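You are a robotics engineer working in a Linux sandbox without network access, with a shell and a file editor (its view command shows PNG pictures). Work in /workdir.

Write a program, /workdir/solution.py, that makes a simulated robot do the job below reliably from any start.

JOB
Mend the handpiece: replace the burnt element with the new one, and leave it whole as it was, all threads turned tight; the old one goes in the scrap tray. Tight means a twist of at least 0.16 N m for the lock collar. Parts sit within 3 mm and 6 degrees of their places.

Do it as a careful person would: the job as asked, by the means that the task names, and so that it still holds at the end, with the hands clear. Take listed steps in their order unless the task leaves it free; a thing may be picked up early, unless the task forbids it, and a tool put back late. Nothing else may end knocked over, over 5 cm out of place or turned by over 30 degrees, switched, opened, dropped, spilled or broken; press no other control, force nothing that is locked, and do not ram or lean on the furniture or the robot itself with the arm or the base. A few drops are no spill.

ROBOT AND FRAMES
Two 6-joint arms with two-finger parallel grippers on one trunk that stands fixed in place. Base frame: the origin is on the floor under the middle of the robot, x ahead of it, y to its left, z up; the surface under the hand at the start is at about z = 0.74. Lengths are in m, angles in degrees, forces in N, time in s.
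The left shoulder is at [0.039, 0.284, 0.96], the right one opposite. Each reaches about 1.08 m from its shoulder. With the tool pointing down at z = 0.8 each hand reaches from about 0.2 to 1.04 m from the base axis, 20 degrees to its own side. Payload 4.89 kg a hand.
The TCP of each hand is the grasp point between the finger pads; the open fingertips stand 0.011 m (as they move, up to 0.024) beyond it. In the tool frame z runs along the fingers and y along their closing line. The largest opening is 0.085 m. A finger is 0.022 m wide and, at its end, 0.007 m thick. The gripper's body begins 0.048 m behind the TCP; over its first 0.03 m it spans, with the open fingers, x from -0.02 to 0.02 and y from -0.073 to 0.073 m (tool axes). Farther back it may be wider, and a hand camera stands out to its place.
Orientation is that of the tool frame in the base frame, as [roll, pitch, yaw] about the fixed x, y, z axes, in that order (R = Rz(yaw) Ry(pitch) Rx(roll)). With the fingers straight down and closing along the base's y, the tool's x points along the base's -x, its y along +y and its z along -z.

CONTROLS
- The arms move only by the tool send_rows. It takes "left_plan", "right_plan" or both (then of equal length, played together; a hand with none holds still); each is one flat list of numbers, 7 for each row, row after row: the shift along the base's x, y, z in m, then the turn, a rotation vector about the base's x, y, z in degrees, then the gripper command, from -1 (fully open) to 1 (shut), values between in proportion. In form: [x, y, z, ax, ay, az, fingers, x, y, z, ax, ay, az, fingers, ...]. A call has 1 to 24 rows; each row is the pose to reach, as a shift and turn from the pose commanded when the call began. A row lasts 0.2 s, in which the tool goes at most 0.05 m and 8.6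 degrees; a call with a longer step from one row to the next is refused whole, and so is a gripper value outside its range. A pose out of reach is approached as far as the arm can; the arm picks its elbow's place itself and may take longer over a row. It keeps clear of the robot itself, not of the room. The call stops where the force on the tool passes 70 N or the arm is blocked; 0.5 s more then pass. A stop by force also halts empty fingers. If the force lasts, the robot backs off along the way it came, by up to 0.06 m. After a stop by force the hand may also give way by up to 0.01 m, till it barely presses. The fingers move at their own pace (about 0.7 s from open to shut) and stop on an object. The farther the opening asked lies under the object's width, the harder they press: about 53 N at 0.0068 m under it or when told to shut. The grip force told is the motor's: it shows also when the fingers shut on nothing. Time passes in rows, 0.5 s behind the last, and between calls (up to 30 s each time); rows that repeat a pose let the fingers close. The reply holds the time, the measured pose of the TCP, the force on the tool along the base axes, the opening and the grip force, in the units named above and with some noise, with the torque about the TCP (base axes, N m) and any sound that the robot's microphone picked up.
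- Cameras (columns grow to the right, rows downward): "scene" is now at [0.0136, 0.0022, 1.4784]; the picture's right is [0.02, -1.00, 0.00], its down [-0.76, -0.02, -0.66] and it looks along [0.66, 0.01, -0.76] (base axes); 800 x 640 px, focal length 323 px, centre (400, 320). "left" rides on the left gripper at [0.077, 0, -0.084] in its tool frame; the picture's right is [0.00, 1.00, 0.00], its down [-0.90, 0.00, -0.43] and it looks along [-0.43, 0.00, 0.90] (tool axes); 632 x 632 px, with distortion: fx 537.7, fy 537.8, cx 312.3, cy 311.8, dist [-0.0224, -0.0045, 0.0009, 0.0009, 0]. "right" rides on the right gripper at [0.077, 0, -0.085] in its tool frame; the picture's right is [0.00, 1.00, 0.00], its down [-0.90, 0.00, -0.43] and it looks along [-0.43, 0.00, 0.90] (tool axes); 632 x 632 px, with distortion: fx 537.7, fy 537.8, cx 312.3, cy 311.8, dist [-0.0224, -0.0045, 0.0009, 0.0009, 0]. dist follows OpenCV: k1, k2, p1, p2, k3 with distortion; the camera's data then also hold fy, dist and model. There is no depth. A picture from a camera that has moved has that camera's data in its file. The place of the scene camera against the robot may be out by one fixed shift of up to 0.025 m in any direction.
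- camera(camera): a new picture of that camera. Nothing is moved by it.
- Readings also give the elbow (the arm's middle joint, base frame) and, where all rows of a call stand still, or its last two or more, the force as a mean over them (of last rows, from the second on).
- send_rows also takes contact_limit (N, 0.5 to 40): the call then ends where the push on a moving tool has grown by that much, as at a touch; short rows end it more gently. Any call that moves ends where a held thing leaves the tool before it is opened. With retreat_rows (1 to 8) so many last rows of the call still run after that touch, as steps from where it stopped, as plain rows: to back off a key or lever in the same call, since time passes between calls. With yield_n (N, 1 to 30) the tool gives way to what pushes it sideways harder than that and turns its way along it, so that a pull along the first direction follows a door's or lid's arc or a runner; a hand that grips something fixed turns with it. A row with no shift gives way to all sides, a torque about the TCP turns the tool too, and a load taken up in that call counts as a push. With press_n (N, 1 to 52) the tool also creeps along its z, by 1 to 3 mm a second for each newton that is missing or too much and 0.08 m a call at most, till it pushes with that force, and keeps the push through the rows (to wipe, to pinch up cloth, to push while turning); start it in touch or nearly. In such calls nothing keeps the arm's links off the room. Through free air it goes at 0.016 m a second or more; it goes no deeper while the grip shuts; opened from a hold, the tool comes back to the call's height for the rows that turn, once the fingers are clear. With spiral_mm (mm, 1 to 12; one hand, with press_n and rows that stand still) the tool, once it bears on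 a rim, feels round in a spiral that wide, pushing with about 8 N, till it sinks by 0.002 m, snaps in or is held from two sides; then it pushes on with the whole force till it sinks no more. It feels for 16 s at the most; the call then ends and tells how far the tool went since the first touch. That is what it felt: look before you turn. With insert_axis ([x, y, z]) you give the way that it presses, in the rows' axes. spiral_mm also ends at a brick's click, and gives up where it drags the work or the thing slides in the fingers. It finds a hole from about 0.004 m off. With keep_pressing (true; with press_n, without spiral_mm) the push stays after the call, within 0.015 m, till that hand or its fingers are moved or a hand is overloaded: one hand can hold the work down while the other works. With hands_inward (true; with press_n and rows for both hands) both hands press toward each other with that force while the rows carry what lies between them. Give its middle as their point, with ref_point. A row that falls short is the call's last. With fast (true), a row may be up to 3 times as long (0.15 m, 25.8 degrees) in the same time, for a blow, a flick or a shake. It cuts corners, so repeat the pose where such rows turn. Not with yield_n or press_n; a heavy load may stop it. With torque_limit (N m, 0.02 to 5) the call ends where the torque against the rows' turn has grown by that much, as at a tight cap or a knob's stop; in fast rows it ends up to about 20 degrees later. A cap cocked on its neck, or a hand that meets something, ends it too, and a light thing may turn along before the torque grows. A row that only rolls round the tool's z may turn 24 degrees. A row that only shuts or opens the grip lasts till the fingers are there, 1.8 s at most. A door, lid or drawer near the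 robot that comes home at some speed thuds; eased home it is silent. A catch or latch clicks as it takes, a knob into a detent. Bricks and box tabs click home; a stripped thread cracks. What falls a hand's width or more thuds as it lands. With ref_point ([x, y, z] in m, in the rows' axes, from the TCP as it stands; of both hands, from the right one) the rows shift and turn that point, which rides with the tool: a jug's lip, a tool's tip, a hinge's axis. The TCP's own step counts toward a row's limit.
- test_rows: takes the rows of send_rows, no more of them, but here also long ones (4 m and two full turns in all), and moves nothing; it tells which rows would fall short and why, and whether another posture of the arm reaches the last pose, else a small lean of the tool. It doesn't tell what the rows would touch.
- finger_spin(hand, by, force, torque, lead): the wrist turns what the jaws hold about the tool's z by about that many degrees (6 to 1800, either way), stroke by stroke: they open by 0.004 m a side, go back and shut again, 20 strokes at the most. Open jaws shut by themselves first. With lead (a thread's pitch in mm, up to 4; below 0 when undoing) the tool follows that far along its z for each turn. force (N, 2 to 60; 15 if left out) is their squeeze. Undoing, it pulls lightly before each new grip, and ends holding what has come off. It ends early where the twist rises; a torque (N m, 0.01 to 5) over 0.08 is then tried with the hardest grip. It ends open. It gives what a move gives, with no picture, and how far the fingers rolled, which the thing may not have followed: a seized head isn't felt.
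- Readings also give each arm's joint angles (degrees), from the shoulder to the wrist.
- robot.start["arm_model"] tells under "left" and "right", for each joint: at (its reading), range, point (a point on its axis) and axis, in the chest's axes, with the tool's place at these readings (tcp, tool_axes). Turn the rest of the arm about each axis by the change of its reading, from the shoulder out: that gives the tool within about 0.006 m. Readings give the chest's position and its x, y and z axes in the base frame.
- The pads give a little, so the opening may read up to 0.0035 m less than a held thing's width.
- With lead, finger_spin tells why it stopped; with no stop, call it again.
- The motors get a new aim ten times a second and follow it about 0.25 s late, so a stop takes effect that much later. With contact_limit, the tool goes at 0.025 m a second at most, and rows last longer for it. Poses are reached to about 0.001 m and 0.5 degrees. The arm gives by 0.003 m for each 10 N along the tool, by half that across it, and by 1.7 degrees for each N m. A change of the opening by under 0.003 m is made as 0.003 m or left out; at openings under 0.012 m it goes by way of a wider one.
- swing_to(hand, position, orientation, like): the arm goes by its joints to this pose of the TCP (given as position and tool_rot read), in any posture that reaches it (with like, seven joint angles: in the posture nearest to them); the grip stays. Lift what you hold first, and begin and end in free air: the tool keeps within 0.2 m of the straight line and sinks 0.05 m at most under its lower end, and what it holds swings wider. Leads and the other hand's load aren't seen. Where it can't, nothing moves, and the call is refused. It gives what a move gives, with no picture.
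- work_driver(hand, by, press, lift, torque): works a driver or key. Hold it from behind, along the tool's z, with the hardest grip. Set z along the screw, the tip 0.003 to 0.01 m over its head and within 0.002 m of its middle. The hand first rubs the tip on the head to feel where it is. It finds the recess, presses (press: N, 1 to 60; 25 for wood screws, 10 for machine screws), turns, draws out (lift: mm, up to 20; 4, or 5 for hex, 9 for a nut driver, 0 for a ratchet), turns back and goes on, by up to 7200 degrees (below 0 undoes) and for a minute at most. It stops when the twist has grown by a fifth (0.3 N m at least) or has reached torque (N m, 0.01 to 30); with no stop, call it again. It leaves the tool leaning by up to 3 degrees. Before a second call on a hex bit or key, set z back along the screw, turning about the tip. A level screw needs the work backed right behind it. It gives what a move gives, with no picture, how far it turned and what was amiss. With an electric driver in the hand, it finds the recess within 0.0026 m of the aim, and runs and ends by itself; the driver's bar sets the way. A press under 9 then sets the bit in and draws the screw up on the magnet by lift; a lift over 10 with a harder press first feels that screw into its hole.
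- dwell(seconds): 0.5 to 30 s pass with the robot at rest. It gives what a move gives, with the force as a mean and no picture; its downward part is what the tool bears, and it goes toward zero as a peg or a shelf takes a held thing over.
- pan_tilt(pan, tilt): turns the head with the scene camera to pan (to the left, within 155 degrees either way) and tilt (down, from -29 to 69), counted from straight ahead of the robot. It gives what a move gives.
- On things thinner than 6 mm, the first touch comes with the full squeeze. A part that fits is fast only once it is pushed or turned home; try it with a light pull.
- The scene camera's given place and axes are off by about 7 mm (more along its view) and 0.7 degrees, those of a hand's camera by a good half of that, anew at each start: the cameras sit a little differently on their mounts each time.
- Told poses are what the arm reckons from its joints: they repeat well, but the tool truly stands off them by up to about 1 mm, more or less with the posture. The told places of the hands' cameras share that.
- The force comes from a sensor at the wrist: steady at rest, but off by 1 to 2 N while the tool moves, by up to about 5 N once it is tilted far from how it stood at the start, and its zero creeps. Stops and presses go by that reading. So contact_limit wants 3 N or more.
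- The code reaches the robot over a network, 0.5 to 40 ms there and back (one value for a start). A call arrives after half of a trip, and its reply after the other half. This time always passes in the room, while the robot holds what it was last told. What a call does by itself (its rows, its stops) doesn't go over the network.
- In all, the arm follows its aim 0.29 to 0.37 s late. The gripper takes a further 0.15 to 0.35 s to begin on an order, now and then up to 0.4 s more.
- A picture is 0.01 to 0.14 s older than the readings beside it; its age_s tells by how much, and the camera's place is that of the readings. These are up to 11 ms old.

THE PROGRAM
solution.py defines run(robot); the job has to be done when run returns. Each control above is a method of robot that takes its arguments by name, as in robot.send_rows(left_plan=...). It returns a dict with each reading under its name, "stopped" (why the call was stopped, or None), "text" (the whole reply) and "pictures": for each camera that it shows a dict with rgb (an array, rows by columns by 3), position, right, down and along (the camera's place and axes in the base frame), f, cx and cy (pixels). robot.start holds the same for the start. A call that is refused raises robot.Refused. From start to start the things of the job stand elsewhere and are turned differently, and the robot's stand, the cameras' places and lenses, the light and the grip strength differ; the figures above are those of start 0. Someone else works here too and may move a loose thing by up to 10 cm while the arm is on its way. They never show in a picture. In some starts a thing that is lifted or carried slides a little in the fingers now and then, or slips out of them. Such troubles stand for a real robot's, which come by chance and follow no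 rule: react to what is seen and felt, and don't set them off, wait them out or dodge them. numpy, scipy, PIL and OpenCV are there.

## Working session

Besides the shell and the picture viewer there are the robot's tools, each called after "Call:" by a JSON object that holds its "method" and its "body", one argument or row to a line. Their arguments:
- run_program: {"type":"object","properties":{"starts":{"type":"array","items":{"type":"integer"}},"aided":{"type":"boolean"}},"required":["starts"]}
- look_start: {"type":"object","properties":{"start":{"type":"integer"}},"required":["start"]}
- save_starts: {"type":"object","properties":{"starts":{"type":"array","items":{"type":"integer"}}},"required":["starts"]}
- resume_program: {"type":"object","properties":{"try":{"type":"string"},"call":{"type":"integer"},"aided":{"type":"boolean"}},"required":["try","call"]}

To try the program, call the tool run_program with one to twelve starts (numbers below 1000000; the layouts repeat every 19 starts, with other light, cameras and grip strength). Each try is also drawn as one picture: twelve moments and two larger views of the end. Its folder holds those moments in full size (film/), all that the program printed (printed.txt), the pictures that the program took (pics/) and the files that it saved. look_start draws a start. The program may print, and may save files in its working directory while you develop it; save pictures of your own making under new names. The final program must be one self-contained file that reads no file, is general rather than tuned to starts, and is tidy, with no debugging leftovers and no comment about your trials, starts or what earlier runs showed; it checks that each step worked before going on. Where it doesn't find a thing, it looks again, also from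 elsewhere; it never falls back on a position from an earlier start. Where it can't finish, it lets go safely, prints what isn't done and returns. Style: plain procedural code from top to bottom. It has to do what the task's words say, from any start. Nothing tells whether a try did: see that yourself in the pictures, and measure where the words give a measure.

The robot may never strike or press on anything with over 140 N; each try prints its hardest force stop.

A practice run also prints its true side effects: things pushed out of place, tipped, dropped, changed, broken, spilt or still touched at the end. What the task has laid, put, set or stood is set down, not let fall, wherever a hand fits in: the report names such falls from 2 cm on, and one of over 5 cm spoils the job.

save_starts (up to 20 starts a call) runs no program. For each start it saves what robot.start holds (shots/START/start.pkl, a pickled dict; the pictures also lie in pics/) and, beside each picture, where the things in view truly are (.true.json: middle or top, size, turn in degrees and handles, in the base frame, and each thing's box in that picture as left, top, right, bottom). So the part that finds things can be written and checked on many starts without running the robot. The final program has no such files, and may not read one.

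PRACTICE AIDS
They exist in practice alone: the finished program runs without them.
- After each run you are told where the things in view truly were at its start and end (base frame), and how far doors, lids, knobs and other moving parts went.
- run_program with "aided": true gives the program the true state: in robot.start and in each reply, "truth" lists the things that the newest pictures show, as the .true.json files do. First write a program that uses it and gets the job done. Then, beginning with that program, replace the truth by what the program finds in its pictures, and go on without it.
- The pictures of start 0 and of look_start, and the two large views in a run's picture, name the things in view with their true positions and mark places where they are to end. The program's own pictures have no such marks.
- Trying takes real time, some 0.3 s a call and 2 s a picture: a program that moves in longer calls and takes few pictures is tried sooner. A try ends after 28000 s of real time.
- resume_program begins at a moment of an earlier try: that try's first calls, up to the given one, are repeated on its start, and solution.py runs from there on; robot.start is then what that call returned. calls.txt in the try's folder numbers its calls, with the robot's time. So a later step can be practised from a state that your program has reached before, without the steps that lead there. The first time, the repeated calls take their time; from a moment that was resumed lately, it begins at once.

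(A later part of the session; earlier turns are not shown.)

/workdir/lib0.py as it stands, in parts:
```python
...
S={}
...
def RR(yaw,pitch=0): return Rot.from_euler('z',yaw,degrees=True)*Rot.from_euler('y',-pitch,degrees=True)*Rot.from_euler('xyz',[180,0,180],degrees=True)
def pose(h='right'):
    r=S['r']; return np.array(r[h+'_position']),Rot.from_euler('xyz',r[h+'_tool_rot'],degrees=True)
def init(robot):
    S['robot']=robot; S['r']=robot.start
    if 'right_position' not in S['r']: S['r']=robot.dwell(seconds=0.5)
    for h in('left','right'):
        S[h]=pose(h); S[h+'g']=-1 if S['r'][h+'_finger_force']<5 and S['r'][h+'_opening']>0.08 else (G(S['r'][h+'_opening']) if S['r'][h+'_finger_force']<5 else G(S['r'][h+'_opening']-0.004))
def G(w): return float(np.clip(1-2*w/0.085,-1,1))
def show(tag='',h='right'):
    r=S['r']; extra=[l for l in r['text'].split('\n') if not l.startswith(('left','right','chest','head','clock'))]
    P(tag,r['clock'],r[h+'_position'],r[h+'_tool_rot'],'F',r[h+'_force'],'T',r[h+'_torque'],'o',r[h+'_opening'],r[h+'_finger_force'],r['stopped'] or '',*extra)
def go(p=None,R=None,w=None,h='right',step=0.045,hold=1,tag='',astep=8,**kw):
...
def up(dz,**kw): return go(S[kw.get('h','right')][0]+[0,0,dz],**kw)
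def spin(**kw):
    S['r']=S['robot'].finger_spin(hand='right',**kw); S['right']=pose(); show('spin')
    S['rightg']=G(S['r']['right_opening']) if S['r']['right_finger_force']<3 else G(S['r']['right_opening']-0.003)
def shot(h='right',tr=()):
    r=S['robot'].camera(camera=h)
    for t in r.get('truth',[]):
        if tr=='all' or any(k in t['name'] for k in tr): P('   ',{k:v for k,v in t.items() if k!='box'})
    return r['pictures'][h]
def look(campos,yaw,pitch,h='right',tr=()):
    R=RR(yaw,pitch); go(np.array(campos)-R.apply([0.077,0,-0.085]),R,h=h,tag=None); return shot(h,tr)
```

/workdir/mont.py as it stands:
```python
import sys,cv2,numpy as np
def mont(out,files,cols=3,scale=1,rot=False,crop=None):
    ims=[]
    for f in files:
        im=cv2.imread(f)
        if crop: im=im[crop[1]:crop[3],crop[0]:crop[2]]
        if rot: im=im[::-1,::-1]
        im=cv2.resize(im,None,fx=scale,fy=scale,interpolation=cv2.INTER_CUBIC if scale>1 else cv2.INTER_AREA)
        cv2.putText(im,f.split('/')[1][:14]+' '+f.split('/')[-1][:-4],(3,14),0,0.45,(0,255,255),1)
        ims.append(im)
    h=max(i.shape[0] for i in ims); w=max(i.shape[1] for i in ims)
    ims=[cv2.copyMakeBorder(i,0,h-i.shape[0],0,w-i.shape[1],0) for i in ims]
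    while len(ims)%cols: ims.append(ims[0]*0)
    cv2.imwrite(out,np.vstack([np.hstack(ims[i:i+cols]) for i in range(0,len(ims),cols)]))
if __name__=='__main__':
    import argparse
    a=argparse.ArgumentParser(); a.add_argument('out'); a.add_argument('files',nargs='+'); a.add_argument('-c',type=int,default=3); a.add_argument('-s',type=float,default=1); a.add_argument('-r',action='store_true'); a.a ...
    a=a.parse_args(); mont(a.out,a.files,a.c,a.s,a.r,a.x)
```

View /workdir/v/a.png

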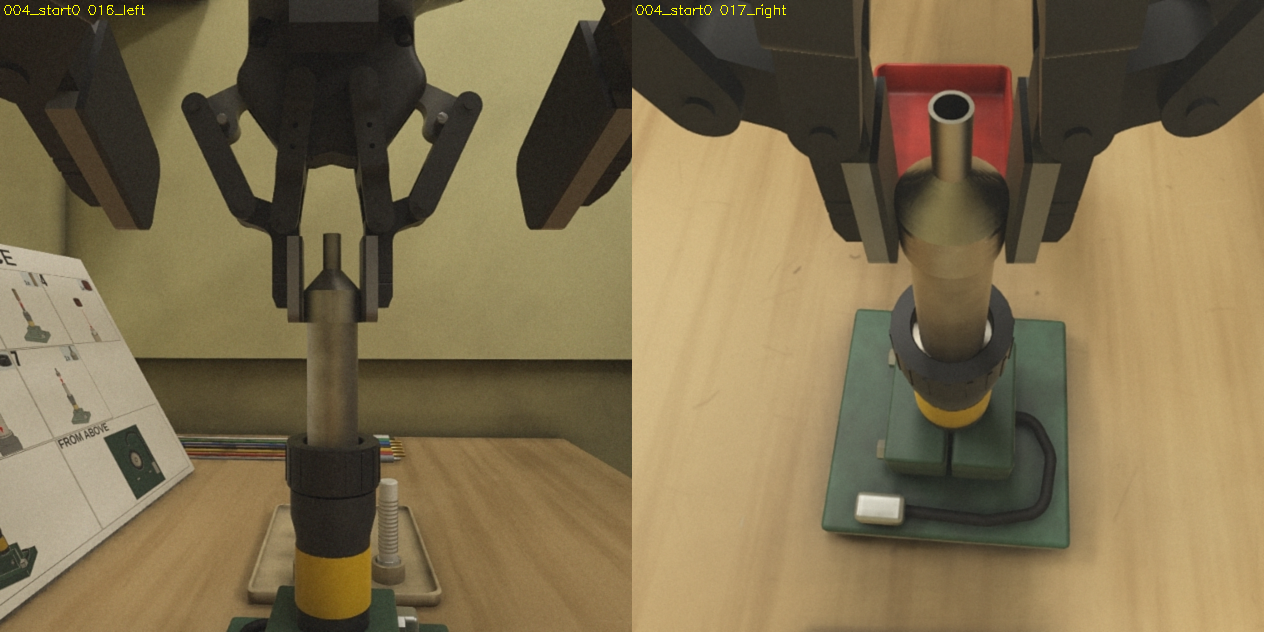

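```bash
cd /workdir; sed -i "s/r\['stopped'\] or '',\*extra/*extra/" lib0.py; cat > e.py <<'EOF'
def run(robot):
    init(robot)
    A=np.array([0.588,-0.088,0])
    look([0.588,0.15,0.93],-90,64.5,'left')
    go(A+[0,0,1.0],RR(90),0.05,tag=None)
    go(A+[0,0,0.951],step=0.01,tag='down')
    go(w=0.0,hold=4,tag='grip')
    for i in range(8): up(0.002,tag='pull')
    up(0.03,step=0.005)
    shot('left',['nozzle']); shot('right')
    go([0.45,-0.088,1.0],tag=None)
    go([0.45,-0.088,0.775],tag=None)
    up(-0.02,contact_limit=4,step=0.002,tag='set')
    go(w=0.05,hold=3,tag=None)
    go([0.45,-0.088,1.0],tag=None)
    go(A+[0,0,1.0],w=0.052,tag=None); shot('right',['nozzle']); shot('left')
    go(A+[0,0,0.90],tag=None)
    up(-0.015,contact_limit=4,step=0.001,tag='palm')
    up(0.002)
    go(w=0.036,hold=4,tag='grip'); shot('left'); shot('right')
EOF
cat lib0.py e.py > solution.py
```

```text
(no output)
```

Call:
{"method": "run_program", "body": {
  "starts": [0],
  "aided": true
}}

```text
start 0: the program ran to its end; ended at 43 s after 30 calls; force stops 0; side effects: heater collar is still touched; picture: runs/005_start0/film.png
truly, at the start (base frame, m): steel barrel middle [0.588, -0.088, 0.902], turned -94.0 degrees; new element middle [0.546, -0.228, 0.779], turned -92.0 degrees; lock collar middle [0.588, -0.088, 0.865], turned -94.0 degrees; air nozzle middle [0.588, -0.088, 0.948], turned -94.0 degrees; scrap tray top [0.578, 0.107, 0.744], turned -91.0 degrees
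truly, at the end (base frame, m): steel barrel middle [0.588, -0.088, 0.902], turned -94.0 degrees; new element middle [0.546, -0.228, 0.779], turned -92.0 degrees; lock collar middle [0.588, -0.088, 0.865], turned -94.0 degrees; air nozzle middle [0.45, -0.088, 0.76], turned -94.0 degrees; scrap tray top [0.578, 0.107, 0.744], turned -91.0 degrees; clamped handle middle [0.588, -0.088, 0.802], turned -94.0 degrees; scrap tray middle [0.578, 0.107, 0.754], turned -91.0 degrees; spares tray middle [0.576, -0.279, 0.75], turned -92.0 degrees; handpiece leaflet middle [0.871, -0.305, 0.873], turned -97.0 degrees; screen cloth middle [0.627, 0.41, 0.761], its own corners [[0.73, 0.411, 0.746], [0.693, 0.433, 0.741], [0.547, 0.484, 0.741], [0.634, 0.306, 0.747]], 24% lying open
down 9.1 [0.5878, -0.088, 0.9513] [179.9, 0.2, -90.1] F [-0.1, -0.7, 0.0] T [0.1, -0.02, 0.02] o 0.0504 0.1
grip 11.4 [0.5878, -0.088, 0.9514] [179.9, 0.2, -90.1] F [-0.1, -0.9, -0.1] T [0.12, 0.01, 0.02] o 0.0268 52.5
pull 12.5 [0.5877, -0.0882, 0.9521] [179.9, 0.2, -90.1] F [0.1, -0.4, -4.0] T [0.08, -0.03, 0.02] o 0.0268 53.1
pull 13.6 [0.5878, -0.0883, 0.9521] [179.8, 0.2, -90.1] F [0.0, -0.5, -9.1] T [0.09, 0.0, 0.03] o 0.0268 52.6
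pull 14.8 [0.5878, -0.0883, 0.9522] [179.8, 0.2, -90.1] F [-0.3, -0.4, -15.0] T [0.11, -0.01, 0.02] o 0.0268 52.6
pull 15.9 [0.5879, -0.0883, 0.9523] [179.8, 0.2, -90.1] F [-0.4, -0.2, -21.5] T [0.1, -0.01, 0.04] o 0.0268 52.2
pull 17.0 [0.5881, -0.0882, 0.9543] [179.8, 0.2, -90.1] F [-0.5, -0.7, -22.5] T [0.12, 0.02, 0.03] o 0.0268 52.4
pull 18.3 [0.5885, -0.0883, 0.9639] [-180.0, 0.2, -90.1] F [0.5, -0.4, -0.3] T [0.06, 0.07, 0.01] o 0.0268 53.4 heard: pop
pull 19.4 [0.588, -0.088, 0.9655] [179.9, 0.2, -90.1] F [1.1, -0.2, -0.4] T [0.03, 0.15, 0.01] o 0.0268 52.7
pull 20.5 [0.5881, -0.0883, 0.9676] [179.9, 0.2, -90.1] F [1.0, -0.1, -1.4] T [0.03, 0.14, 0.01] o 0.0268 52.8
 22.9 [0.5877, -0.0881, 0.997] [179.9, 0.2, -90.1] F [0.1, -0.5, -0.9] T [0.08, 0.0, -0.03] o 0.0268 52.9
    {'name': 'air nozzle', 'centre': [0.588, -0.088, 0.994], 'size': [0.027, 0.027, 0.04], 'yaw': -94.0, 'tilt': 0, 'foot_top_z': [0.974, 1.014]}
set 29.1 [0.4504, -0.0883, 0.7639] [179.9, 0.1, -90.1] F [0.5, 0.0, 0.9] T [0.02, 0.06, 0.02] o 0.0268 52.5 stopped in row 9 (right hand): the force on the tool changed by as much as was asked; the commanded pose now lies on the row's line, as far along as the tool got
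    {'name': 'air nozzle', 'centre': [0.45, -0.088, 0.76], 'size': [0.027, 0.027, 0.04], 'yaw': -94.0, 'tilt': 0, 'foot_top_z': [0.74, 0.78]}
palm 39.6 [0.5872, -0.0876, 0.8919] [179.9, 0.1, -90.1] F [-0.3, -0.4, 0.2] T [0.06, -0.01, 0.02] o 0.0504 0.2 stopped in row 13 (right hand): the force on the tool changed by as much as was asked; the commanded pose now lies on the row's line, as far along as the tool got
 40.7 [0.5872, -0.0874, 0.894] [179.9, 0.2, -90.1] F [0.7, -0.4, -0.8] T [0.07, 0.11, 0.01] o 0.0504 0.1
grip 43.0 [0.5879, -0.0876, 0.8943] [180.0, 0.2, -90.1] F [0.6, 0.3, -0.8] T [-0.04, 0.06, 0.02] o 0.042 30.8
```

```bash
cd /workdir; python3 mont.py v/a.png $(ls runs/005_start0/pics/*.png | tail -4) -r -c 2
```

```text
(no output)
```

View /workdir/v/a.png

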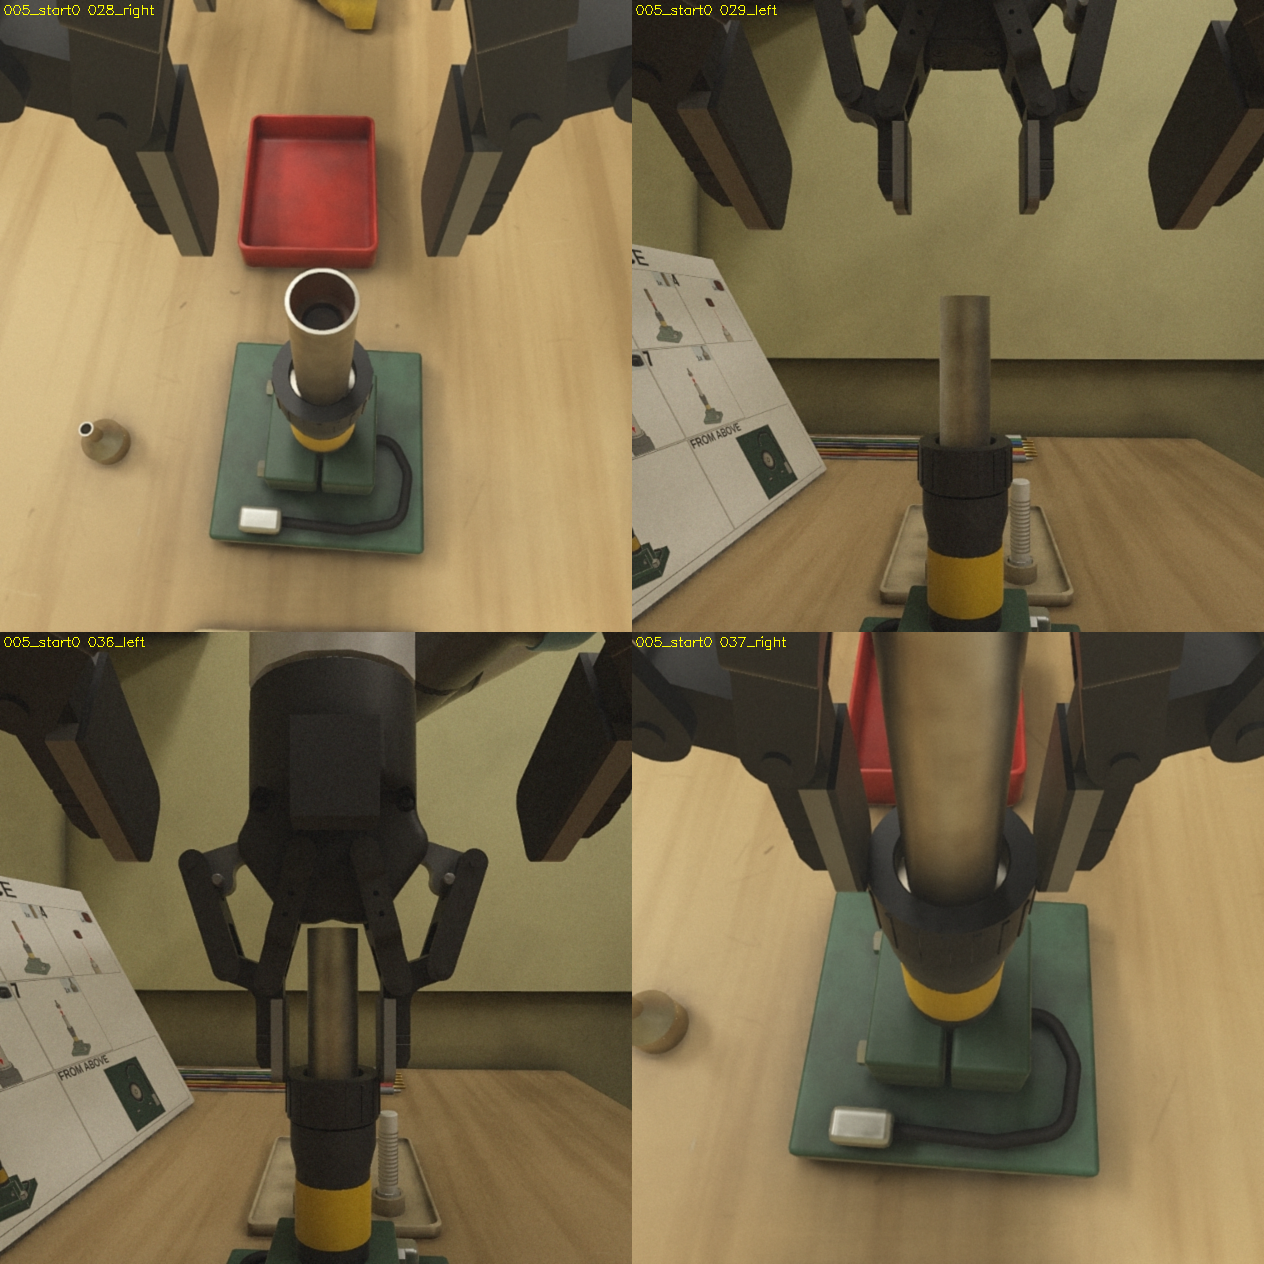

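```bash
cd /workdir; cat > e.py <<'EOF'
def run(robot):
    init(robot)
    S['rightg']=G(0.036)
    go(w=0.05,hold=2,tag=None)
    up(-0.001)
    go(w=0.0,hold=3)
    for i in range(4):
        go(R=Rot.from_euler('z',8,degrees=True)*S['right'][1],tag='turn')
    shot('left',['collar'])
    for i in range(4):
        spin(by=-180,force=40,lead=-1.5)
        shot('left',['collar'])
EOF
cat lib0.py e.py > solution.py
```

```text
(no output)
```

Call:
{"method": "resume_program", "body": {
  "try": "005_start0",
  "call": 28,
  "aided": true
}}

```text
start 0: the program ran to its end; ended at 128 s after 16 calls; force stops 0; side effects: none; picture: runs/006_start0/film.png
truly, at the start (base frame, m): steel barrel middle [0.588, -0.088, 0.902], turned -94.0 degrees; new element middle [0.546, -0.228, 0.779], turned -92.0 degrees; lock collar middle [0.588, -0.088, 0.865], turned -94.0 degrees; air nozzle middle [0.588, -0.088, 0.948], turned -94.0 degrees; scrap tray top [0.578, 0.107, 0.744], turned -91.0 degrees
truly, at the end (base frame, m): guide ring middle [0.587, -0.089, 0.92], turned -87.0 degrees; steel barrel middle [0.588, -0.089, 0.902], turned 88.0 degrees; new element middle [0.546, -0.228, 0.779], turned -92.0 degrees; lock collar middle [0.588, -0.088, 0.868], turned -11.0 degrees; air nozzle middle [0.45, -0.088, 0.76], turned -94.0 degrees; scrap tray top [0.578, 0.107, 0.744], turned -91.0 degrees; clamped handle middle [0.588, -0.088, 0.802], turned -94.0 degrees; scrap tray middle [0.578, 0.107, 0.754], turned -91.0 degrees; spares tray middle [0.576, -0.279, 0.75], turned -92.0 degrees; handpiece leaflet middle [0.871, -0.305, 0.873], turned -97.0 degrees; screen cloth middle [0.627, 0.41, 0.761], its own corners [[0.73, 0.411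, 0.746], [0.693, 0.433, 0.741], [0.547, 0.484, 0.741], [0.634, 0.306, 0.747]], 24% lying open
 45.9 [0.588, -0.0876, 0.8933] [180.0, 0.2, -90.1] F [1.0, -0.2, -0.6] T [0.03, 0.15, 0.01] o 0.0508 0.0
 48.0 [0.588, -0.0876, 0.8935] [180.0, 0.2, -90.1] F [0.8, -0.4, 2.2] T [0.02, 0.19, 0.02] o 0.042 52.4
turn 49.3 [0.5879, -0.0876, 0.8935] [-180.0, 0.2, -82.6] F [0.1, -0.7, 2.2] T [0.09, 0.1, -0.26] o 0.042 52.9
turn 50.5 [0.5878, -0.0876, 0.8936] [-180.0, 0.2, -74.6] F [-0.7, -1.0, 2.4] T [0.12, -0.01, -0.17] o 0.042 52.2
turn 51.6 [0.5877, -0.0877, 0.8936] [-180.0, 0.2, -66.3] F [-0.3, -1.3, 2.9] T [0.11, 0.05, -0.08] o 0.042 53.1
turn 52.9 [0.5876, -0.0877, 0.8937] [-180.0, 0.2, -58.2] F [-0.6, -0.6, 2.5] T [0.06, -0.03, -0.02] o 0.042 53.0
    {'name': 'lock collar', 'centre': [0.588, -0.088, 0.865], 'size': [0.042, 0.042, 0.019], 'yaw': -62.0, 'tilt': 0, 'foot_top_z': [0.856, 0.875]}
spin 74.5 [0.588, -0.0884, 0.8952] [-179.8, 0.2, -58.0] F [0.2, -0.5, -0.1] T [0.09, 0.02, 0.01] o 0.0616 0.0 fingers rolled: -180.0 strokes: 2
    {'name': 'lock collar', 'centre': [0.588, -0.088, 0.867], 'size': [0.042, 0.042, 0.019], 'yaw': 118.0, 'tilt': 0, 'foot_top_z': [0.857, 0.876]}
spin 96.3 [0.5882, -0.0885, 0.8971] [179.7, 0.4, -58.1] F [0.2, -0.6, -0.5] T [0.09, 0.04, 0.01] o 0.0616 0.2 fingers rolled: -180.0 strokes: 2
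    {'name': 'lock collar', 'centre': [0.588, -0.088, 0.868], 'size': [0.042, 0.042, 0.019], 'yaw': -62.0, 'tilt': 0, 'foot_top_z': [0.858, 0.877]}
spin 116.1 [0.5874, -0.0896, 0.9022] [179.3, -0.2, 171.7] F [0.7, 0.1, -0.8] T [-0.02, 0.09, 0.02] o 0.0232 53.0 heard: pop fingers rolled: -50.0 strokes: 1 stopped: the grip shut on nothing
    {'name': 'lock collar', 'centre': [0.588, -0.088, 0.868], 'size': [0.042, 0.042, 0.019], 'yaw': -11.0, 'tilt': 0, 'foot_top_z': [0.859, 0.878]}
spin 128.4 [0.5876, -0.0893, 0.9025] [-179.7, 0.2, -8.4] F [0.3, -0.6, -0.2] T [0.09, 0.04, 0.01] o 0.0348 0.0 fingers rolled: -180.0 strokes: 2
    {'name': 'lock collar', 'centre': [0.588, -0.088, 0.868], 'size': [0.042, 0.042, 0.019], 'yaw': -11.0, 'tilt': 0, 'foot_top_z': [0.859, 0.878]}
```

```bash
cd /workdir; sed -n 26,36p runs/006_start0/calls.txt; cat >> lib0.py <<'EOF'
def yaw_now(): return (S['right'][1].as_euler('xyz',degrees=True)[2]+180+180)%360-180
def roll(deg,dz=0,w=None,step=20,tag='roll',**kw):
    p0,R0=S['right']
    if w is not None: S['rightg']=G(w)
    n=int(np.ceil(abs(deg)/step)); rows=[]
    for i in range(1,n+1): rows+=[0,0,dz*i/n,0,0,deg*i/n,S['rightg']]
    S['r']=S['robot'].send_rows(right_plan=[float(x) for x in rows],**kw)
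    S['right']=(p0+[0,0,dz],Rot.from_euler('z',deg,degrees=True)*R0)
    if S['r']['stopped'] or 'press_n' in kw: S['right']=pose()
    if tag is not None: show(tag+' j6=%.0f'%S['r']['right_joint angles'][6])
EOF
cat > e.py <<'EOF'
def run(robot):
    init(robot)
    A=np.array([0.588,-0.088,0])
    go(A+[0,0,0.8932],RR(90),w=0.052,hold=2,tag=None)
    roll(-230)
    go(w=0.0,hold=3)
    roll(30,0.0002); roll(290,0.002)
    go(w=0.052,hold=2,tag=None)
    shot('left',['collar'])
    go(A+[0,0,0.8932],tag=None)
    roll(-300)
    go(w=0.0,hold=3)
    roll(60,0.0015)
    for i in range(6): roll(20,0.0003)
    up(0.003); up(0.003)
    up(0.08,step=0.01)
    shot('left',['collar'])
    go(R=RR(90))
    go([0.45,-0.02,1.0],tag=None)
    go([0.45,-0.02,0.79],tag=None)
    up(-0.03,contact_limit=4,step=0.002,tag='set')
    go(w=0.055,hold=3,tag=None)
    go([0.45,-0.02,1.0],tag=None)
    go(A+[0,0,1.0],w=0.04,tag=None); shot('right',['collar']); shot('left')
    go(A+[0,0,0.93],tag=None)
    go(w=0.02,hold=3)
    up(0.003); up(0.003); up(0.003)
    up(0.085,step=0.01)
    shot('left',['barrel','ring','sleeve','element']); shot('right')
    go([0.45,-0.16,1.03],tag=None)
    go([0.45,-0.16,0.82],tag=None)
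    up(-0.03,contact_limit=4,step=0.002,tag='set')
    go(w=0.04,hold=3,tag=None)
    go([0.45,-0.16,1.0],tag=None)
    go(A+[0,0,1.0],w=0.04,tag=None); shot('right',['barrel','ring','sleeve','element']); shot('left')
EOF
cat lib0.py e.py > solution.py
```

```text
26 39.6 s send_rows
27 40.7 s send_rows
28 43.0 s send_rows
29 44.8 s send_rows
30 45.9 s send_rows
31 48.0 s send_rows
32 49.3 s send_rows
33 50.5 s send_rows
34 51.6 s send_rows
35 52.9 s send_rows
36 52.9 s camera
```

Call:
{"method": "resume_program", "body": {
  "try": "005_start0",
  "call": 27,
  "aided": true
}}

```text
start 0: the program ran to its end; ended at 106 s after 46 calls; force stops 0; side effects: heater handle was pushed out of place; picture: runs/007_start0/film.png
truly, at the start (base frame, m): steel barrel middle [0.588, -0.088, 0.902], turned -94.0 degrees; new element middle [0.546, -0.228, 0.779], turned -92.0 degrees; lock collar middle [0.588, -0.088, 0.865], turned -94.0 degrees; air nozzle middle [0.588, -0.088, 0.948], turned -94.0 degrees; scrap tray top [0.578, 0.107, 0.744], turned -91.0 degrees
truly, at the end (base frame, m): steel barrel middle [0.431, -0.018, 0.902], turned -59.0 degrees; new element middle [0.546, -0.228, 0.779], turned -92.0 degrees; lock collar middle [0.431, -0.018, 0.869], turned 95.0 degrees; air nozzle middle [0.457, -0.315, 0.76], turned -116.0 degrees; scrap tray top [0.578, 0.107, 0.744], turned -91.0 degrees; scrap tray middle [0.578, 0.107, 0.754], turned -91.0 degrees; clamped handle middle [0.431, -0.018, 0.802], turned -55.0 degrees; spares tray middle [0.576, -0.279, 0.75], turned -92.0 degrees; handpiece leaflet middle [0.871, -0.305, 0.873], turned -97.0 degrees; screen cloth middle [0.627, 0.41, 0.761], its own corners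 [[0.73, 0.411, 0.746], [0.693, 0.433, 0.741], [0.547, 0.484, 0.741], [0.634, 0.306, 0.747]], 24% lying open
 -0.03] o 0.0408 52.1
roll j6=-20 66.6 [0.5878, -0.0883, 0.8947] [-179.8, -0.1, -140.0] F [-0.3, -0.4, -3.3] T [0.04, -0.02, -0.03] o 0.0408 52.4
roll j6=-40 67.5 [0.5878, -0.0884, 0.8948] [-179.8, -0.1, -120.0] F [0.4, -0.5, -6.3] T [0.08, 0.03, -0.03] o 0.0408 52.0
 68.6 [0.5878, -0.0884, 0.8949] [-179.8, -0.1, -120.0] F [0.5, -0.1, -12.7] T [0.09, 0.06, -0.01] o 0.0408 52.4
 69.8 [0.5879, -0.0884, 0.8949] [-179.9, -0.2, -120.0] F [0.3, 0.2, -21.9] T [0.08, 0.05, -0.01] o 0.0408 52.0
 72.3 [0.5882, -0.0887, 0.9815] [-179.9, -0.2, -120.0] F [0.2, -0.9, -30.8] T [0.15, 0.03, 0.02] o 0.0408 51.9
    {'name': 'lock collar', 'centre': [0.588, -0.089, 0.955], 'size': [0.042, 0.042, 0.019], 'yaw': 46.0, 'tilt': 0, 'foot_top_z': [0.946, 0.965]}
 74.1 [0.5886, -0.089, 0.9814] [179.9, -0.2, -90.2] F [0.8, -0.4, -29.9] T [0.1, 0.1, 0.02] o 0.0408 51.7
set 78.1 [0.4514, -0.0204, 0.9654] [179.9, 0.0, -89.8] F [-0.5, -0.8, 1.7] T [0.09, -0.05, 0.02] o 0.0 42.2 stopped in row 3 (right hand): the force on the tool changed by as much as was asked; the commanded pose now lies on the row's line, as far along as the tool got
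    {'name': 'lock collar', 'centre': [0.431, -0.018, 0.869], 'size': [0.042, 0.042, 0.019], 'yaw': 95.0, 'tilt': 0, 'foot_top_z': [0.859, 0.878]}
 86.7 [0.5879, -0.0877, 0.9296] [179.9, 0.0, -89.8] F [0.2, -0.8, -0.8] T [0.13, 0.04, 0.02] o 0.0204 0.0
 87.8 [0.5879, -0.0877, 0.9326] [179.9, 0.0, -89.8] F [0.2, 0.4, -0.7] T [-0.06, 0.05, 0.0] o 0.0204 0.0
 88.9 [0.5879, -0.0877, 0.9359] [179.9, 0.0, -89.8] F [0.9, -0.6, -1.1] T [0.07, 0.14, 0.01] o 0.0204 0.0
 90.0 [0.5881, -0.0876, 0.9386] [179.9, 0.0, -89.8] F [0.2, -0.6, -0.3] T [0.09, 0.03, 0.02] o 0.0204 0.1
 92.7 [0.5874, -0.0877, 1.0235] [179.9, 0.0, -89.8] F [0.4, -0.7, -0.9] T [0.1, 0.06, 0.01] o 0.0204 0.0
    {'name': 'steel barrel', 'centre': [0.431, -0.018, 0.902], 'size': [0.029, 0.029, 0.076], 'yaw': -59.0, 'tilt': 0, 'foot_top_z': [0.864, 0.94]}
    {'name': 'new element', 'centre': [0.546, -0.228, 0.779], 'size': [0.016, 0.016, 0.07], 'yaw': -92.0, 'tilt': 0, 'foot_top_z': [0.744, 0.814]}
set 100.6 [0.4498, -0.1598, 0.7897] [179.9, 0.0, -89.8] F [0.2, -0.6, -0.6] T [0.08, 0.02, 0.02] o 0.0204 0.0
    {'name': 'steel barrel', 'centre': [0.431, -0.018, 0.902], 'size': [0.029, 0.029, 0.076], 'yaw': -59.0, 'tilt': 0, 'foot_top_z': [0.864, 0.94]}
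    {'name': 'new element', 'centre': [0.546, -0.228, 0.779], 'size': [0.016, 0.016, 0.07], 'yaw': -92.0, 'tilt': 0, 'foot_top_z': [0.744, 0.814]}
```

```bash
cd /workdir; head -18 runs/007_start0/printed.txt | cut -c1-200; cat runs/007_start0/calls.txt | sed -n 27,46p | tr '\n' ';'
```

```text
roll j6=159 45.1 [0.5884, -0.0885, 0.8929] [-179.9, -0.3, 40.2] F [-0.1, -0.3, -0.3] T [0.04, -0.02, 0.01] o 0.0504 0.0
 47.3 [0.5882, -0.0882, 0.8931] [-179.8, -0.3, 40.2] F [-0.1, -0.5, -0.3] T [0.09, -0.01, 0.03] o 0.0408 52.1
roll j6=130 48.4 [0.5881, -0.0881, 0.8933] [-179.8, -0.3, 70.0] F [0.1, -0.3, -0.5] T [0.06, 0.05, -0.01] o 0.0408 52.2
roll j6=-160 52.1 [0.588, -0.0883, 0.8953] [-179.8, -0.4, 0.0] F [0.2, 0.0, -0.8] T [0.02, -0.03, -0.03] o 0.0408 52.9
    {'name': 'lock collar', 'centre': [0.588, -0.088, 0.867], 'size': [0.042, 0.042, 0.019], 'yaw': -134.0, 'tilt': 0, 'foot_top_z': [0.858, 0.877]}
roll j6=140 58.7 [0.5883, -0.0883, 0.8934] [-179.8, -0.1, 60.2] F [0.6, -0.1, -0.8] T [0.04, 0.08, 0.03] o 0.0524 0.0
 60.7 [0.5882, -0.0882, 0.8936] [-179.8, -0.1, 60.1] F [0.7, -0.3, -1.1] T [0.06, 0.1, 0.02] o 0.0408 52.2
roll j6=80 62.0 [0.5879, -0.0881, 0.8939] [-179.8, -0.1, 120.1] F [0.3, -1.2, -3.3] T [0.18, 0.05, -0.03] o 0.0408 52.4
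roll j6=60 62.9 [0.5878, -0.0881, 0.894] [-179.8, -0.1, 139.9] F [0.0, -0.7, -3.6] T [0.1, 0.04, -0.02] o 0.0408 51.9
roll j6=40 63.8 [0.5878, -0.0881, 0.8942] [-179.8, -0.1, 160.1] F [-0.5, -0.5, -3.1] T [0.04, -0.03, -0.02] o 0.0408 52.3
roll j6=20 64.8 [0.5877, -0.0882, 0.8943] [-179.8, -0.1, 179.8] F [0.0, -0.4, -3.5] T [0.03, 0.04, -0.03] o 0.0408 52.1
roll j6=-0 65.7 [0.5878, -0.0883, 0.8946] [-179.8, -0.1, -160.1] F [0.5, -0.8, -3.3] T [0.09, 0.09, -0.03] o 0.0408 52.1
roll j6=-20 66.6 [0.5878, -0.0883, 0.8947] [-179.8, -0.1, -140.0] F [-0.3, -0.4, -3.3] T [0.04, -0.02, -0.03] o 0.0408 52.4
roll j6=-40 67.5 [0.5878, -0.0884, 0.8948] [-179.8, -0.1, -120.0] F [0.4, -0.5, -6.3] T [0.08, 0.03, -0.03] o 0.0408 52.0
 68.6 [0.5878, -0.0884, 0.8949] [-179.8, -0.1, -120.0] F [0.5, -0.1, -12.7] T [0.09, 0.06, -0.01] o 0.0408 52.4
 69.8 [0.5879, -0.0884, 0.8949] [-179.9, -0.2, -120.0] F [0.3, 0.2, -21.9] T [0.08, 0.05, -0.01] o 0.0408 52.0
 72.3 [0.5882, -0.0887, 0.9815] [-179.9, -0.2, -120.0] F [0.2, -0.9, -30.8] T [0.15, 0.03, 0.02] o 0.0408 51.9
    {'name': 'lock collar', 'centre': [0.588, -0.089, 0.955], 'size': [0.042, 0.042, 0.019], 'yaw': 46.0, 'tilt': 0, 'foot_top_z': [0.946, 0.965]}
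27 40.7 s send_rows;28 42.0 s send_rows;29 45.1 s send_rows;30 47.3 s send_rows;31 48.4 s send_rows;32 52.1 s send_rows;33 53.8 s send_rows;34 53.9 s camera;35 55.0 s send_rows;36 58.7 s send_rows;37 60.7 s send_rows;38 62.0 s send_rows;39 62.9 s send_rows;40 63.8 s send_rows;41 64.8 s send_rows;42 65.7 s send_rows;43 66.6 s send_rows;44 67.5 s send_rows;45 68.6 s send_rows;46 69.8 s send_rows;
```

```bash
cd /workdir; cat > e.py <<'EOF'
def run(robot):
    init(robot)
    A=np.array([0.588,-0.088,0])
    S['right']=(A+[0,0,0.8955],RR(180)); S['rightg']=1
    for k in range(5):
        go(w=0.052,hold=2,tag=None)
        go(A+[0,0,0.8932+0.001*k],tag=None)
        roll(-300,tag=None)
        go(w=0.0,hold=3)
        up(0.001,tag=None)
        for j in range(3):
            roll(100,0.0007)
        shot('left',['collar'])
        up(0.002,tag='test')
        if S['r']['right_force'][2]>-3: break
        up(-0.002,tag=None)
    else: return
    up(0.08,step=0.01)
    shot('left',['collar'])
EOF
cat lib0.py e.py > solution.py
```

```text
(no output)
```

Call:
{"method": "resume_program", "body": {
  "try": "007_start0",
  "call": 32,
  "aided": true
}}

```text
start 0: the program ran to its end; ended at 108 s after 34 calls; force stops 0; side effects: heater collar is still touched; picture: runs/008_start0/film.png
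truly, at the start (base frame, m): steel barrel middle [0.588, -0.088, 0.902], turned -94.0 degrees; new element middle [0.546, -0.228, 0.779], turned -92.0 degrees; lock collar middle [0.588, -0.088, 0.865], turned -94.0 degrees; air nozzle middle [0.588, -0.088, 0.948], turned -94.0 degrees; scrap tray top [0.578, 0.107, 0.744], turned -91.0 degrees
truly, at the end (base frame, m): steel barrel middle [0.588, -0.088, 0.902], turned -94.0 degrees; new element middle [0.546, -0.228, 0.779], turned -92.0 degrees; lock collar middle [0.588, -0.088, 0.957], turned 46.0 degrees; air nozzle middle [0.45, -0.088, 0.76], turned -94.0 degrees; scrap tray top [0.578, 0.107, 0.744], turned -91.0 degrees; clamped handle middle [0.588, -0.088, 0.802], turned -94.0 degrees; scrap tray middle [0.578, 0.107, 0.754], turned -91.0 degrees; spares tray middle [0.576, -0.279, 0.75], turned -92.0 degrees; handpiece leaflet middle [0.871, -0.305, 0.873], turned -97.0 degrees; screen cloth middle [0.627, 0.41, 0.761], its own corners [[0.73, 0.411, 0.746], [0.693, 0.433, 0.741], [0.547, 0.484, 0.741], [0.634, 0.306, 0.747]], 24% lying open
 60.8 [0.5881, -0.0883, 0.8934] [-179.8, -0.1, 59.9] F [0.7, -0.9, -0.5] T [0.13, 0.1, 0.03] o 0.0408 52.4
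roll j6=40 63.6 [0.588, -0.0883, 0.8941] [-179.8, -0.1, 159.8] F [-0.3, -0.5, -3.2] T [0.08, -0.03, -0.01] o 0.0408 52.6
roll j6=-60 65.4 [0.5878, -0.0883, 0.8946] [-179.8, -0.1, -100.0] F [-0.2, -0.7, -2.9] T [0.12, -0.05, -0.01] o 0.0408 51.9
roll j6=-160 67.1 [0.588, -0.0884, 0.8953] [-179.8, -0.1, 0.1] F [-0.3, -0.4, -3.6] T [0.09, -0.04, -0.04] o 0.0408 52.2
    {'name': 'lock collar', 'centre': [0.588, -0.088, 0.87], 'size': [0.042, 0.042, 0.019], 'yaw': 166.0, 'tilt': 0, 'foot_top_z': [0.86, 0.879]}
test 68.3 [0.588, -0.0884, 0.8953] [-179.8, -0.1, 0.1] F [-0.3, -0.4, -6.9] T [0.11, -0.04, 0.0] o 0.0408 52.3
 78.1 [0.588, -0.0883, 0.8941] [-179.9, -0.1, 60.1] F [0.4, -1.4, -0.8] T [0.2, 0.06, 0.01] o 0.0408 51.8
roll j6=40 81.9 [0.5878, -0.0884, 0.8947] [-179.9, -0.1, 160.0] F [-0.4, 0.4, -4.4] T [-0.06, 0.0, -0.02] o 0.0408 51.5
roll j6=-60 83.6 [0.5879, -0.0884, 0.8954] [-179.9, -0.1, -100.0] F [-0.2, 0.1, -4.5] T [-0.01, 0.01, -0.03] o 0.0408 52.2
roll j6=-160 85.3 [0.588, -0.0885, 0.8961] [-179.9, -0.1, 0.1] F [-0.5, 0.6, -6.7] T [-0.04, -0.06, -0.04] o 0.0408 51.9
    {'name': 'lock collar', 'centre': [0.588, -0.088, 0.872], 'size': [0.042, 0.042, 0.019], 'yaw': 106.0, 'tilt': 0, 'foot_top_z': [0.862, 0.881]}
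test 86.5 [0.588, -0.0885, 0.8961] [-179.9, 0.0, 0.1] F [-0.2, 0.6, -12.9] T [0.0, -0.05, 0.0] o 0.0408 51.1
 97.9 [0.588, -0.0882, 0.8955] [-179.9, -0.2, 60.2] F [-0.3, 0.4, -0.6] T [-0.06, -0.04, 0.02] o 0.0408 52.2
roll j6=40 100.7 [0.5878, -0.0882, 0.896] [-179.9, -0.2, 160.0] F [-0.5, -0.6, -3.4] T [0.06, -0.02, -0.01] o 0.0408 52.5
roll j6=-60 102.4 [0.588, -0.0881, 0.8974] [-179.9, -0.2, -100.0] F [0.4, -0.4, -0.5] T [0.08, 0.07, 0.01] o 0.0408 52.4
roll j6=-160 104.2 [0.588, -0.088, 0.8983] [-180.0, -0.2, 0.1] F [0.3, 0.8, -1.3] T [-0.09, 0.06, 0.02] o 0.0408 52.1
    {'name': 'lock collar', 'centre': [0.588, -0.088, 0.874], 'size': [0.042, 0.042, 0.019], 'yaw': 46.0, 'tilt': 0, 'foot_top_z': [0.865, 0.884]}
test 105.3 [0.588, -0.0883, 0.9003] [-180.0, -0.2, 0.1] F [-0.1, -0.2, -0.9] T [0.05, -0.01, 0.01] o 0.0408 52.2
 107.9 [0.5881, -0.0883, 0.9805] [-180.0, -0.2, 0.1] F [-0.4, 0.4, -1.7] T [-0.05, -0.06, 0.01] o 0.0408 52.0
    {'name': 'lock collar', 'centre': [0.588, -0.088, 0.957], 'size': [0.042, 0.042, 0.019], 'yaw': 46.0, 'tilt': 0, 'foot_top_z': [0.947, 0.966]}
```

```bash
cd /workdir; tail -1 runs/008_start0/calls.txt; cat > e.py <<'EOF'
def run(robot):
    init(robot)
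    A=np.array([0.588,-0.088,0]); S['rightg']=1
    go(R=RR(90),tag=None)
    go([0.45,-0.02,1.0],tag=None)
    go([0.45,-0.02,0.785],tag=None)
    up(-0.03,contact_limit=4,step=0.002,tag='set')
    go(w=0.055,hold=3,tag=None)
    go([0.45,-0.02,1.0],tag=None)
    go(A+[0,0,1.0],w=0.04,tag=None); shot('right',['collar']); shot('left')
    go(A+[0,0,0.93],tag=None)
    go(w=0.02,hold=3)
    up(0.003); up(0.003); up(0.003)
    up(0.085,step=0.01)
    shot('left',['barrel','ring','sleeve','burnt']); shot('right')
    go([0.45,-0.16,1.03],tag=None)
    go([0.45,-0.16,0.82],tag=None)
    up(-0.03,contact_limit=4,step=0.002,tag='set')
    go(w=0.04,hold=3,tag=None)
    go([0.45,-0.16,1.0],tag=None)
    go(A+[0,0,0.98],w=0.04,tag=None); shot('right',['barrel']); 
    look([0.588,0.08,0.93],-90,54.5,'left')
    look([0.588,0.15,0.93],-90,64.5,'left')
EOF
cat lib0.py e.py > solution.py
```

```text
66 107.9 s camera
```

Call:
{"method": "resume_program", "body": {
  "try": "008_start0",
  "call": 65,
  "aided": true
}}

```text
start 0: the program ran to its end; ended at 148 s after 28 calls; force stops 0; side effects: none; picture: runs/009_start0/film.png
truly, at the start (base frame, m): steel barrel middle [0.588, -0.088, 0.902], turned -94.0 degrees; new element middle [0.546, -0.228, 0.779], turned -92.0 degrees; lock collar middle [0.588, -0.088, 0.865], turned -94.0 degrees; air nozzle middle [0.588, -0.088, 0.948], turned -94.0 degrees; scrap tray top [0.578, 0.107, 0.744], turned -91.0 degrees
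truly, at the end (base frame, m): mica sleeve middle [0.588, -0.088, 0.889], turned -94.0 degrees; guide ring middle [0.588, -0.088, 0.92], turned -94.0 degrees; steel barrel middle [0.45, -0.16, 0.778], turned -94.0 degrees; new element middle [0.546, -0.228, 0.779], turned -92.0 degrees; lock collar middle [0.45, -0.02, 0.749], turned -44.0 degrees; air nozzle middle [0.45, -0.088, 0.76], turned -94.0 degrees; burnt element middle [0.588, -0.088, 0.889], turned -94.0 degrees; scrap tray top [0.578, 0.107, 0.744], turned -91.0 degrees; clamped handle middle [0.588, -0.088, 0.802], turned -94.0 degrees; scrap tray middle [0.578, 0.107, 0.754], turned -91.0 degrees; spares tray middle [0.576, -0.279, 0.75], turned -92.0 degrees; handpiece leaflet middle [0.871, -0.305, 0.873], turned -97.0 degrees; screen cloth middle [0.627, 0.41, 0.761], its own corners [[0.73, 0.411, 0.746], [0.693, 0.433, 0.741], [0.547, 0.484, 0.741], [0.634, 0.306, 0.747]], 24% lying open
set 117.2 [0.4501, -0.0199, 0.7733] [-179.9, -0.2, -89.9] F [0.1, -0.1, -0.3] T [0.04, 0.01, 0.03] o 0.0408 52.5 stopped in row 9 (right hand): the force on the tool changed by as much as was asked; the commanded pose now lies on the row's line, as far along as the tool got
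    {'name': 'lock collar', 'centre': [0.45, -0.02, 0.749], 'size': [0.042, 0.042, 0.019], 'yaw': -44.0, 'tilt': 0, 'foot_top_z': [0.74, 0.759]}
 126.7 [0.5872, -0.0882, 0.9301] [-179.9, -0.2, -89.9] F [0.0, -0.6, -0.9] T [0.1, 0.02, 0.02] o 0.0228 16.0
 127.8 [0.5879, -0.0885, 0.9326] [-179.9, -0.2, -89.9] F [-0.5, -0.3, -1.6] T [0.06, -0.07, 0.01] o 0.0228 15.9
 129.0 [0.5879, -0.0884, 0.9359] [-179.9, -0.2, -89.9] F [0.7, 0.1, -2.0] T [0.0, 0.11, -0.01] o 0.0228 15.4
 130.1 [0.5881, -0.0882, 0.9393] [-179.9, -0.2, -89.9] F [0.3, 0.0, -2.0] T [0.01, 0.03, 0.01] o 0.0228 16.3
 132.8 [0.5875, -0.0885, 1.0243] [-179.8, -0.1, -89.9] F [0.5, -0.6, -0.6] T [0.09, 0.08, 0.02] o 0.0228 15.4
    {'name': 'mica sleeve', 'centre': [0.588, -0.088, 0.889], 'size': [0.019, 0.019, 0.05], 'yaw': -94.0, 'tilt': 0, 'foot_top_z': [0.864, 0.914]}
    {'name': 'guide ring', 'centre': [0.588, -0.088, 0.92], 'size': [0.019, 0.019, 0.012], 'yaw': -94.0, 'tilt': 0, 'foot_top_z': [0.914, 0.926]}
    {'name': 'steel barrel', 'centre': [0.588, -0.089, 0.996], 'size': [0.029, 0.029, 0.076], 'yaw': -94.0, 'tilt': 0, 'foot_top_z': [0.958, 1.034]}
    {'name': 'burnt element', 'centre': [0.588, -0.088, 0.889], 'size': [0.016, 0.016, 0.07], 'yaw': -94.0, 'tilt': 0, 'foot_top_z': [0.854, 0.924]}
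set 139.2 [0.4504, -0.16, 0.8057] [-179.8, -0.1, -89.9] F [-0.2, -0.2, -1.3] T [0.04, -0.02, 0.02] o 0.0228 16.1 stopped in row 11 (right hand): the force on the tool changed by as much as was asked; the commanded pose now lies on the row's line, as far along as the tool got
    {'name': 'steel barrel', 'centre': [0.45, -0.16, 0.778], 'size': [0.029, 0.029, 0.076], 'yaw': -94.0, 'tilt': 0, 'foot_top_z': [0.74, 0.816]}
```

```bash
cd /workdir; python3 mont.py v/a.png $(ls runs/009_start0/pics/*.png | tail -5 | head -4) -r -c 2; tail -4 runs/009_start0/calls.txt
```

```text
90 146.2 s send_rows
91 146.2 s camera
92 147.5 s send_rows
93 147.5 s camera
```

View /workdir/v/a.png

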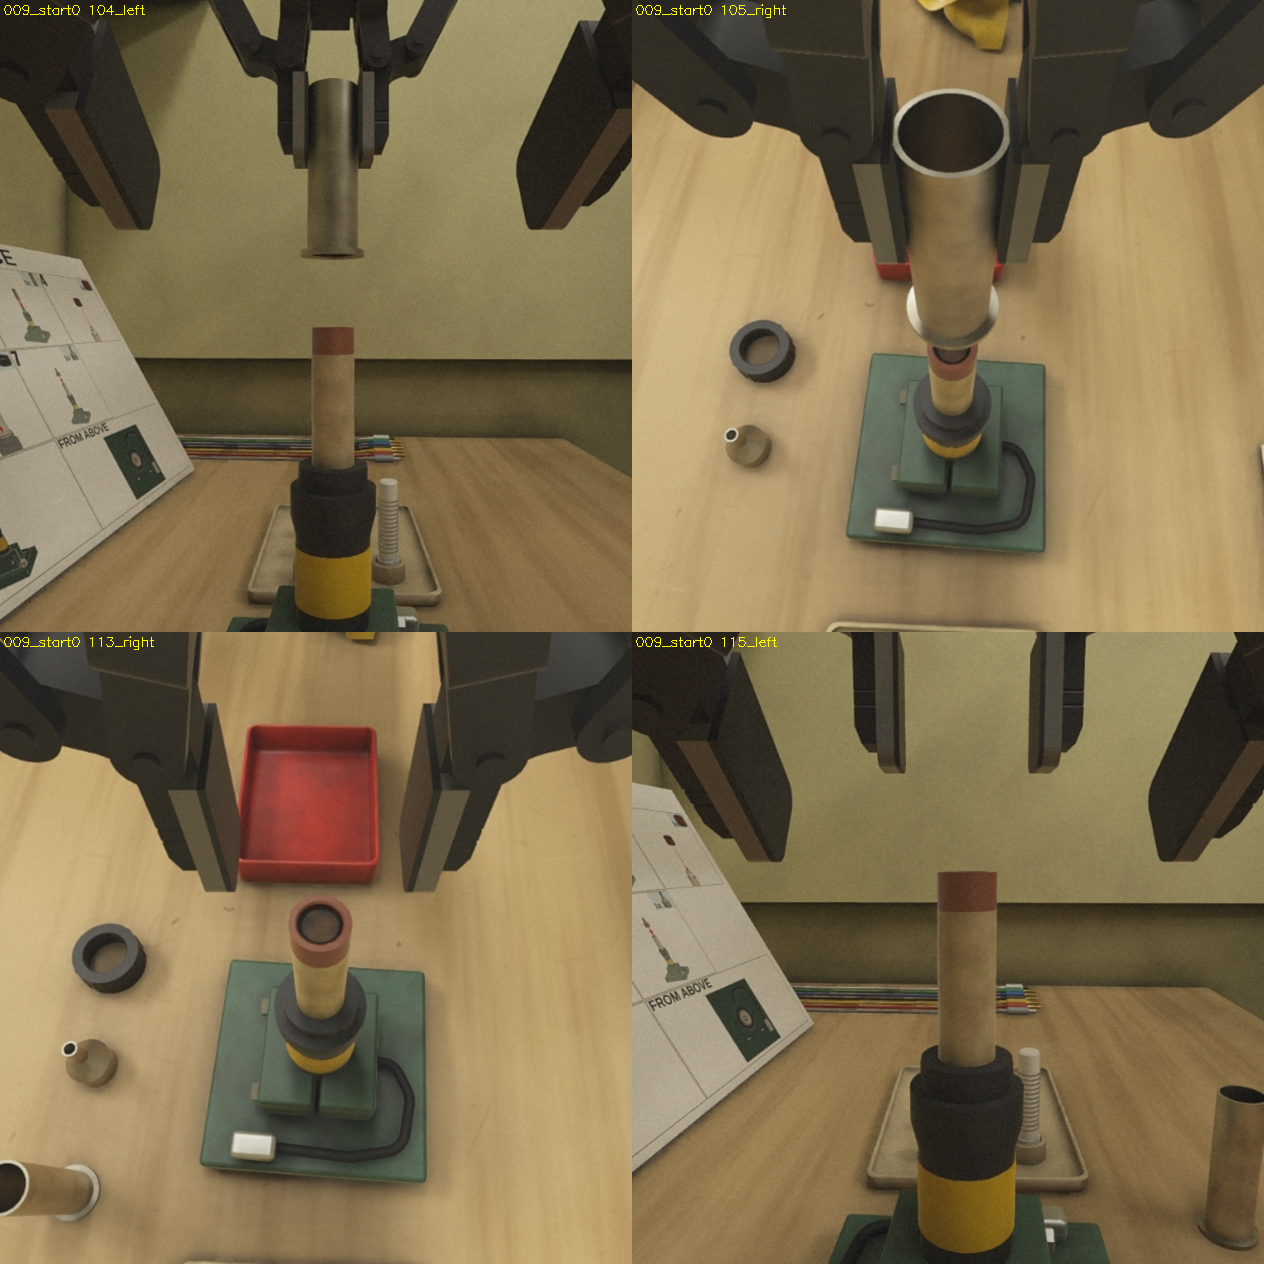

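```bash
cd /workdir; cat > e.py <<'EOF'
def park(xy,z,w,tr):
    go([xy[0],xy[1],1.02],tag=None)
    go([xy[0],xy[1],z+0.008],tag=None)
    up(-0.02,contact_limit=3,step=0.002,tag='set')
    go(w=w,hold=3,tag=None)
    go([xy[0],xy[1],1.0],tag=None)
    shot('right',tr)
def run(robot):
    init(robot)
    A=np.array([0.588,-0.088,0])
    go(A+[0,0,0.940],RR(90),w=0.034,tag=None)
    go(w=0.017,hold=3)
    up(0.003); up(0.003)
    up(0.03,step=0.01,tag=None)
    shot('left',['ring'])
    park([0.45,0.05],0.766,0.034,['ring'])
    go(A+[0,0,1.0],tag=None)
    go(A+[0,0,0.915],tag=None)
    go(w=0.017,hold=3)
    up(0.003); up(0.003)
    up(0.07,step=0.01,tag=None)
    shot('left',['sleeve'])
    park([0.38,-0.05],0.791,0.034,['sleeve'])
    go(A+[0,0,0.98],tag=None); shot('right'); shot('left')
    go(A+[0,0,0.915],tag=None)
    go(w=0.0,hold=3)
    for i in range(5): up(0.002)
    up(0.04,step=0.01)
    shot('left',['burnt']); shot('right')
EOF
sed -i 's/P(tag,r\[.clock.\],r\[h+._position.\]/extra=[e.replace("the force on the tool changed by as much as was asked; the commanded pose now lies on the row\x27s line, as far along as the tool got","touch") for e in extra]; P(tag,r[h+"_position"]/' lib0.py
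cat lib0.py e.py > solution.py
```

```text
(no output)
```

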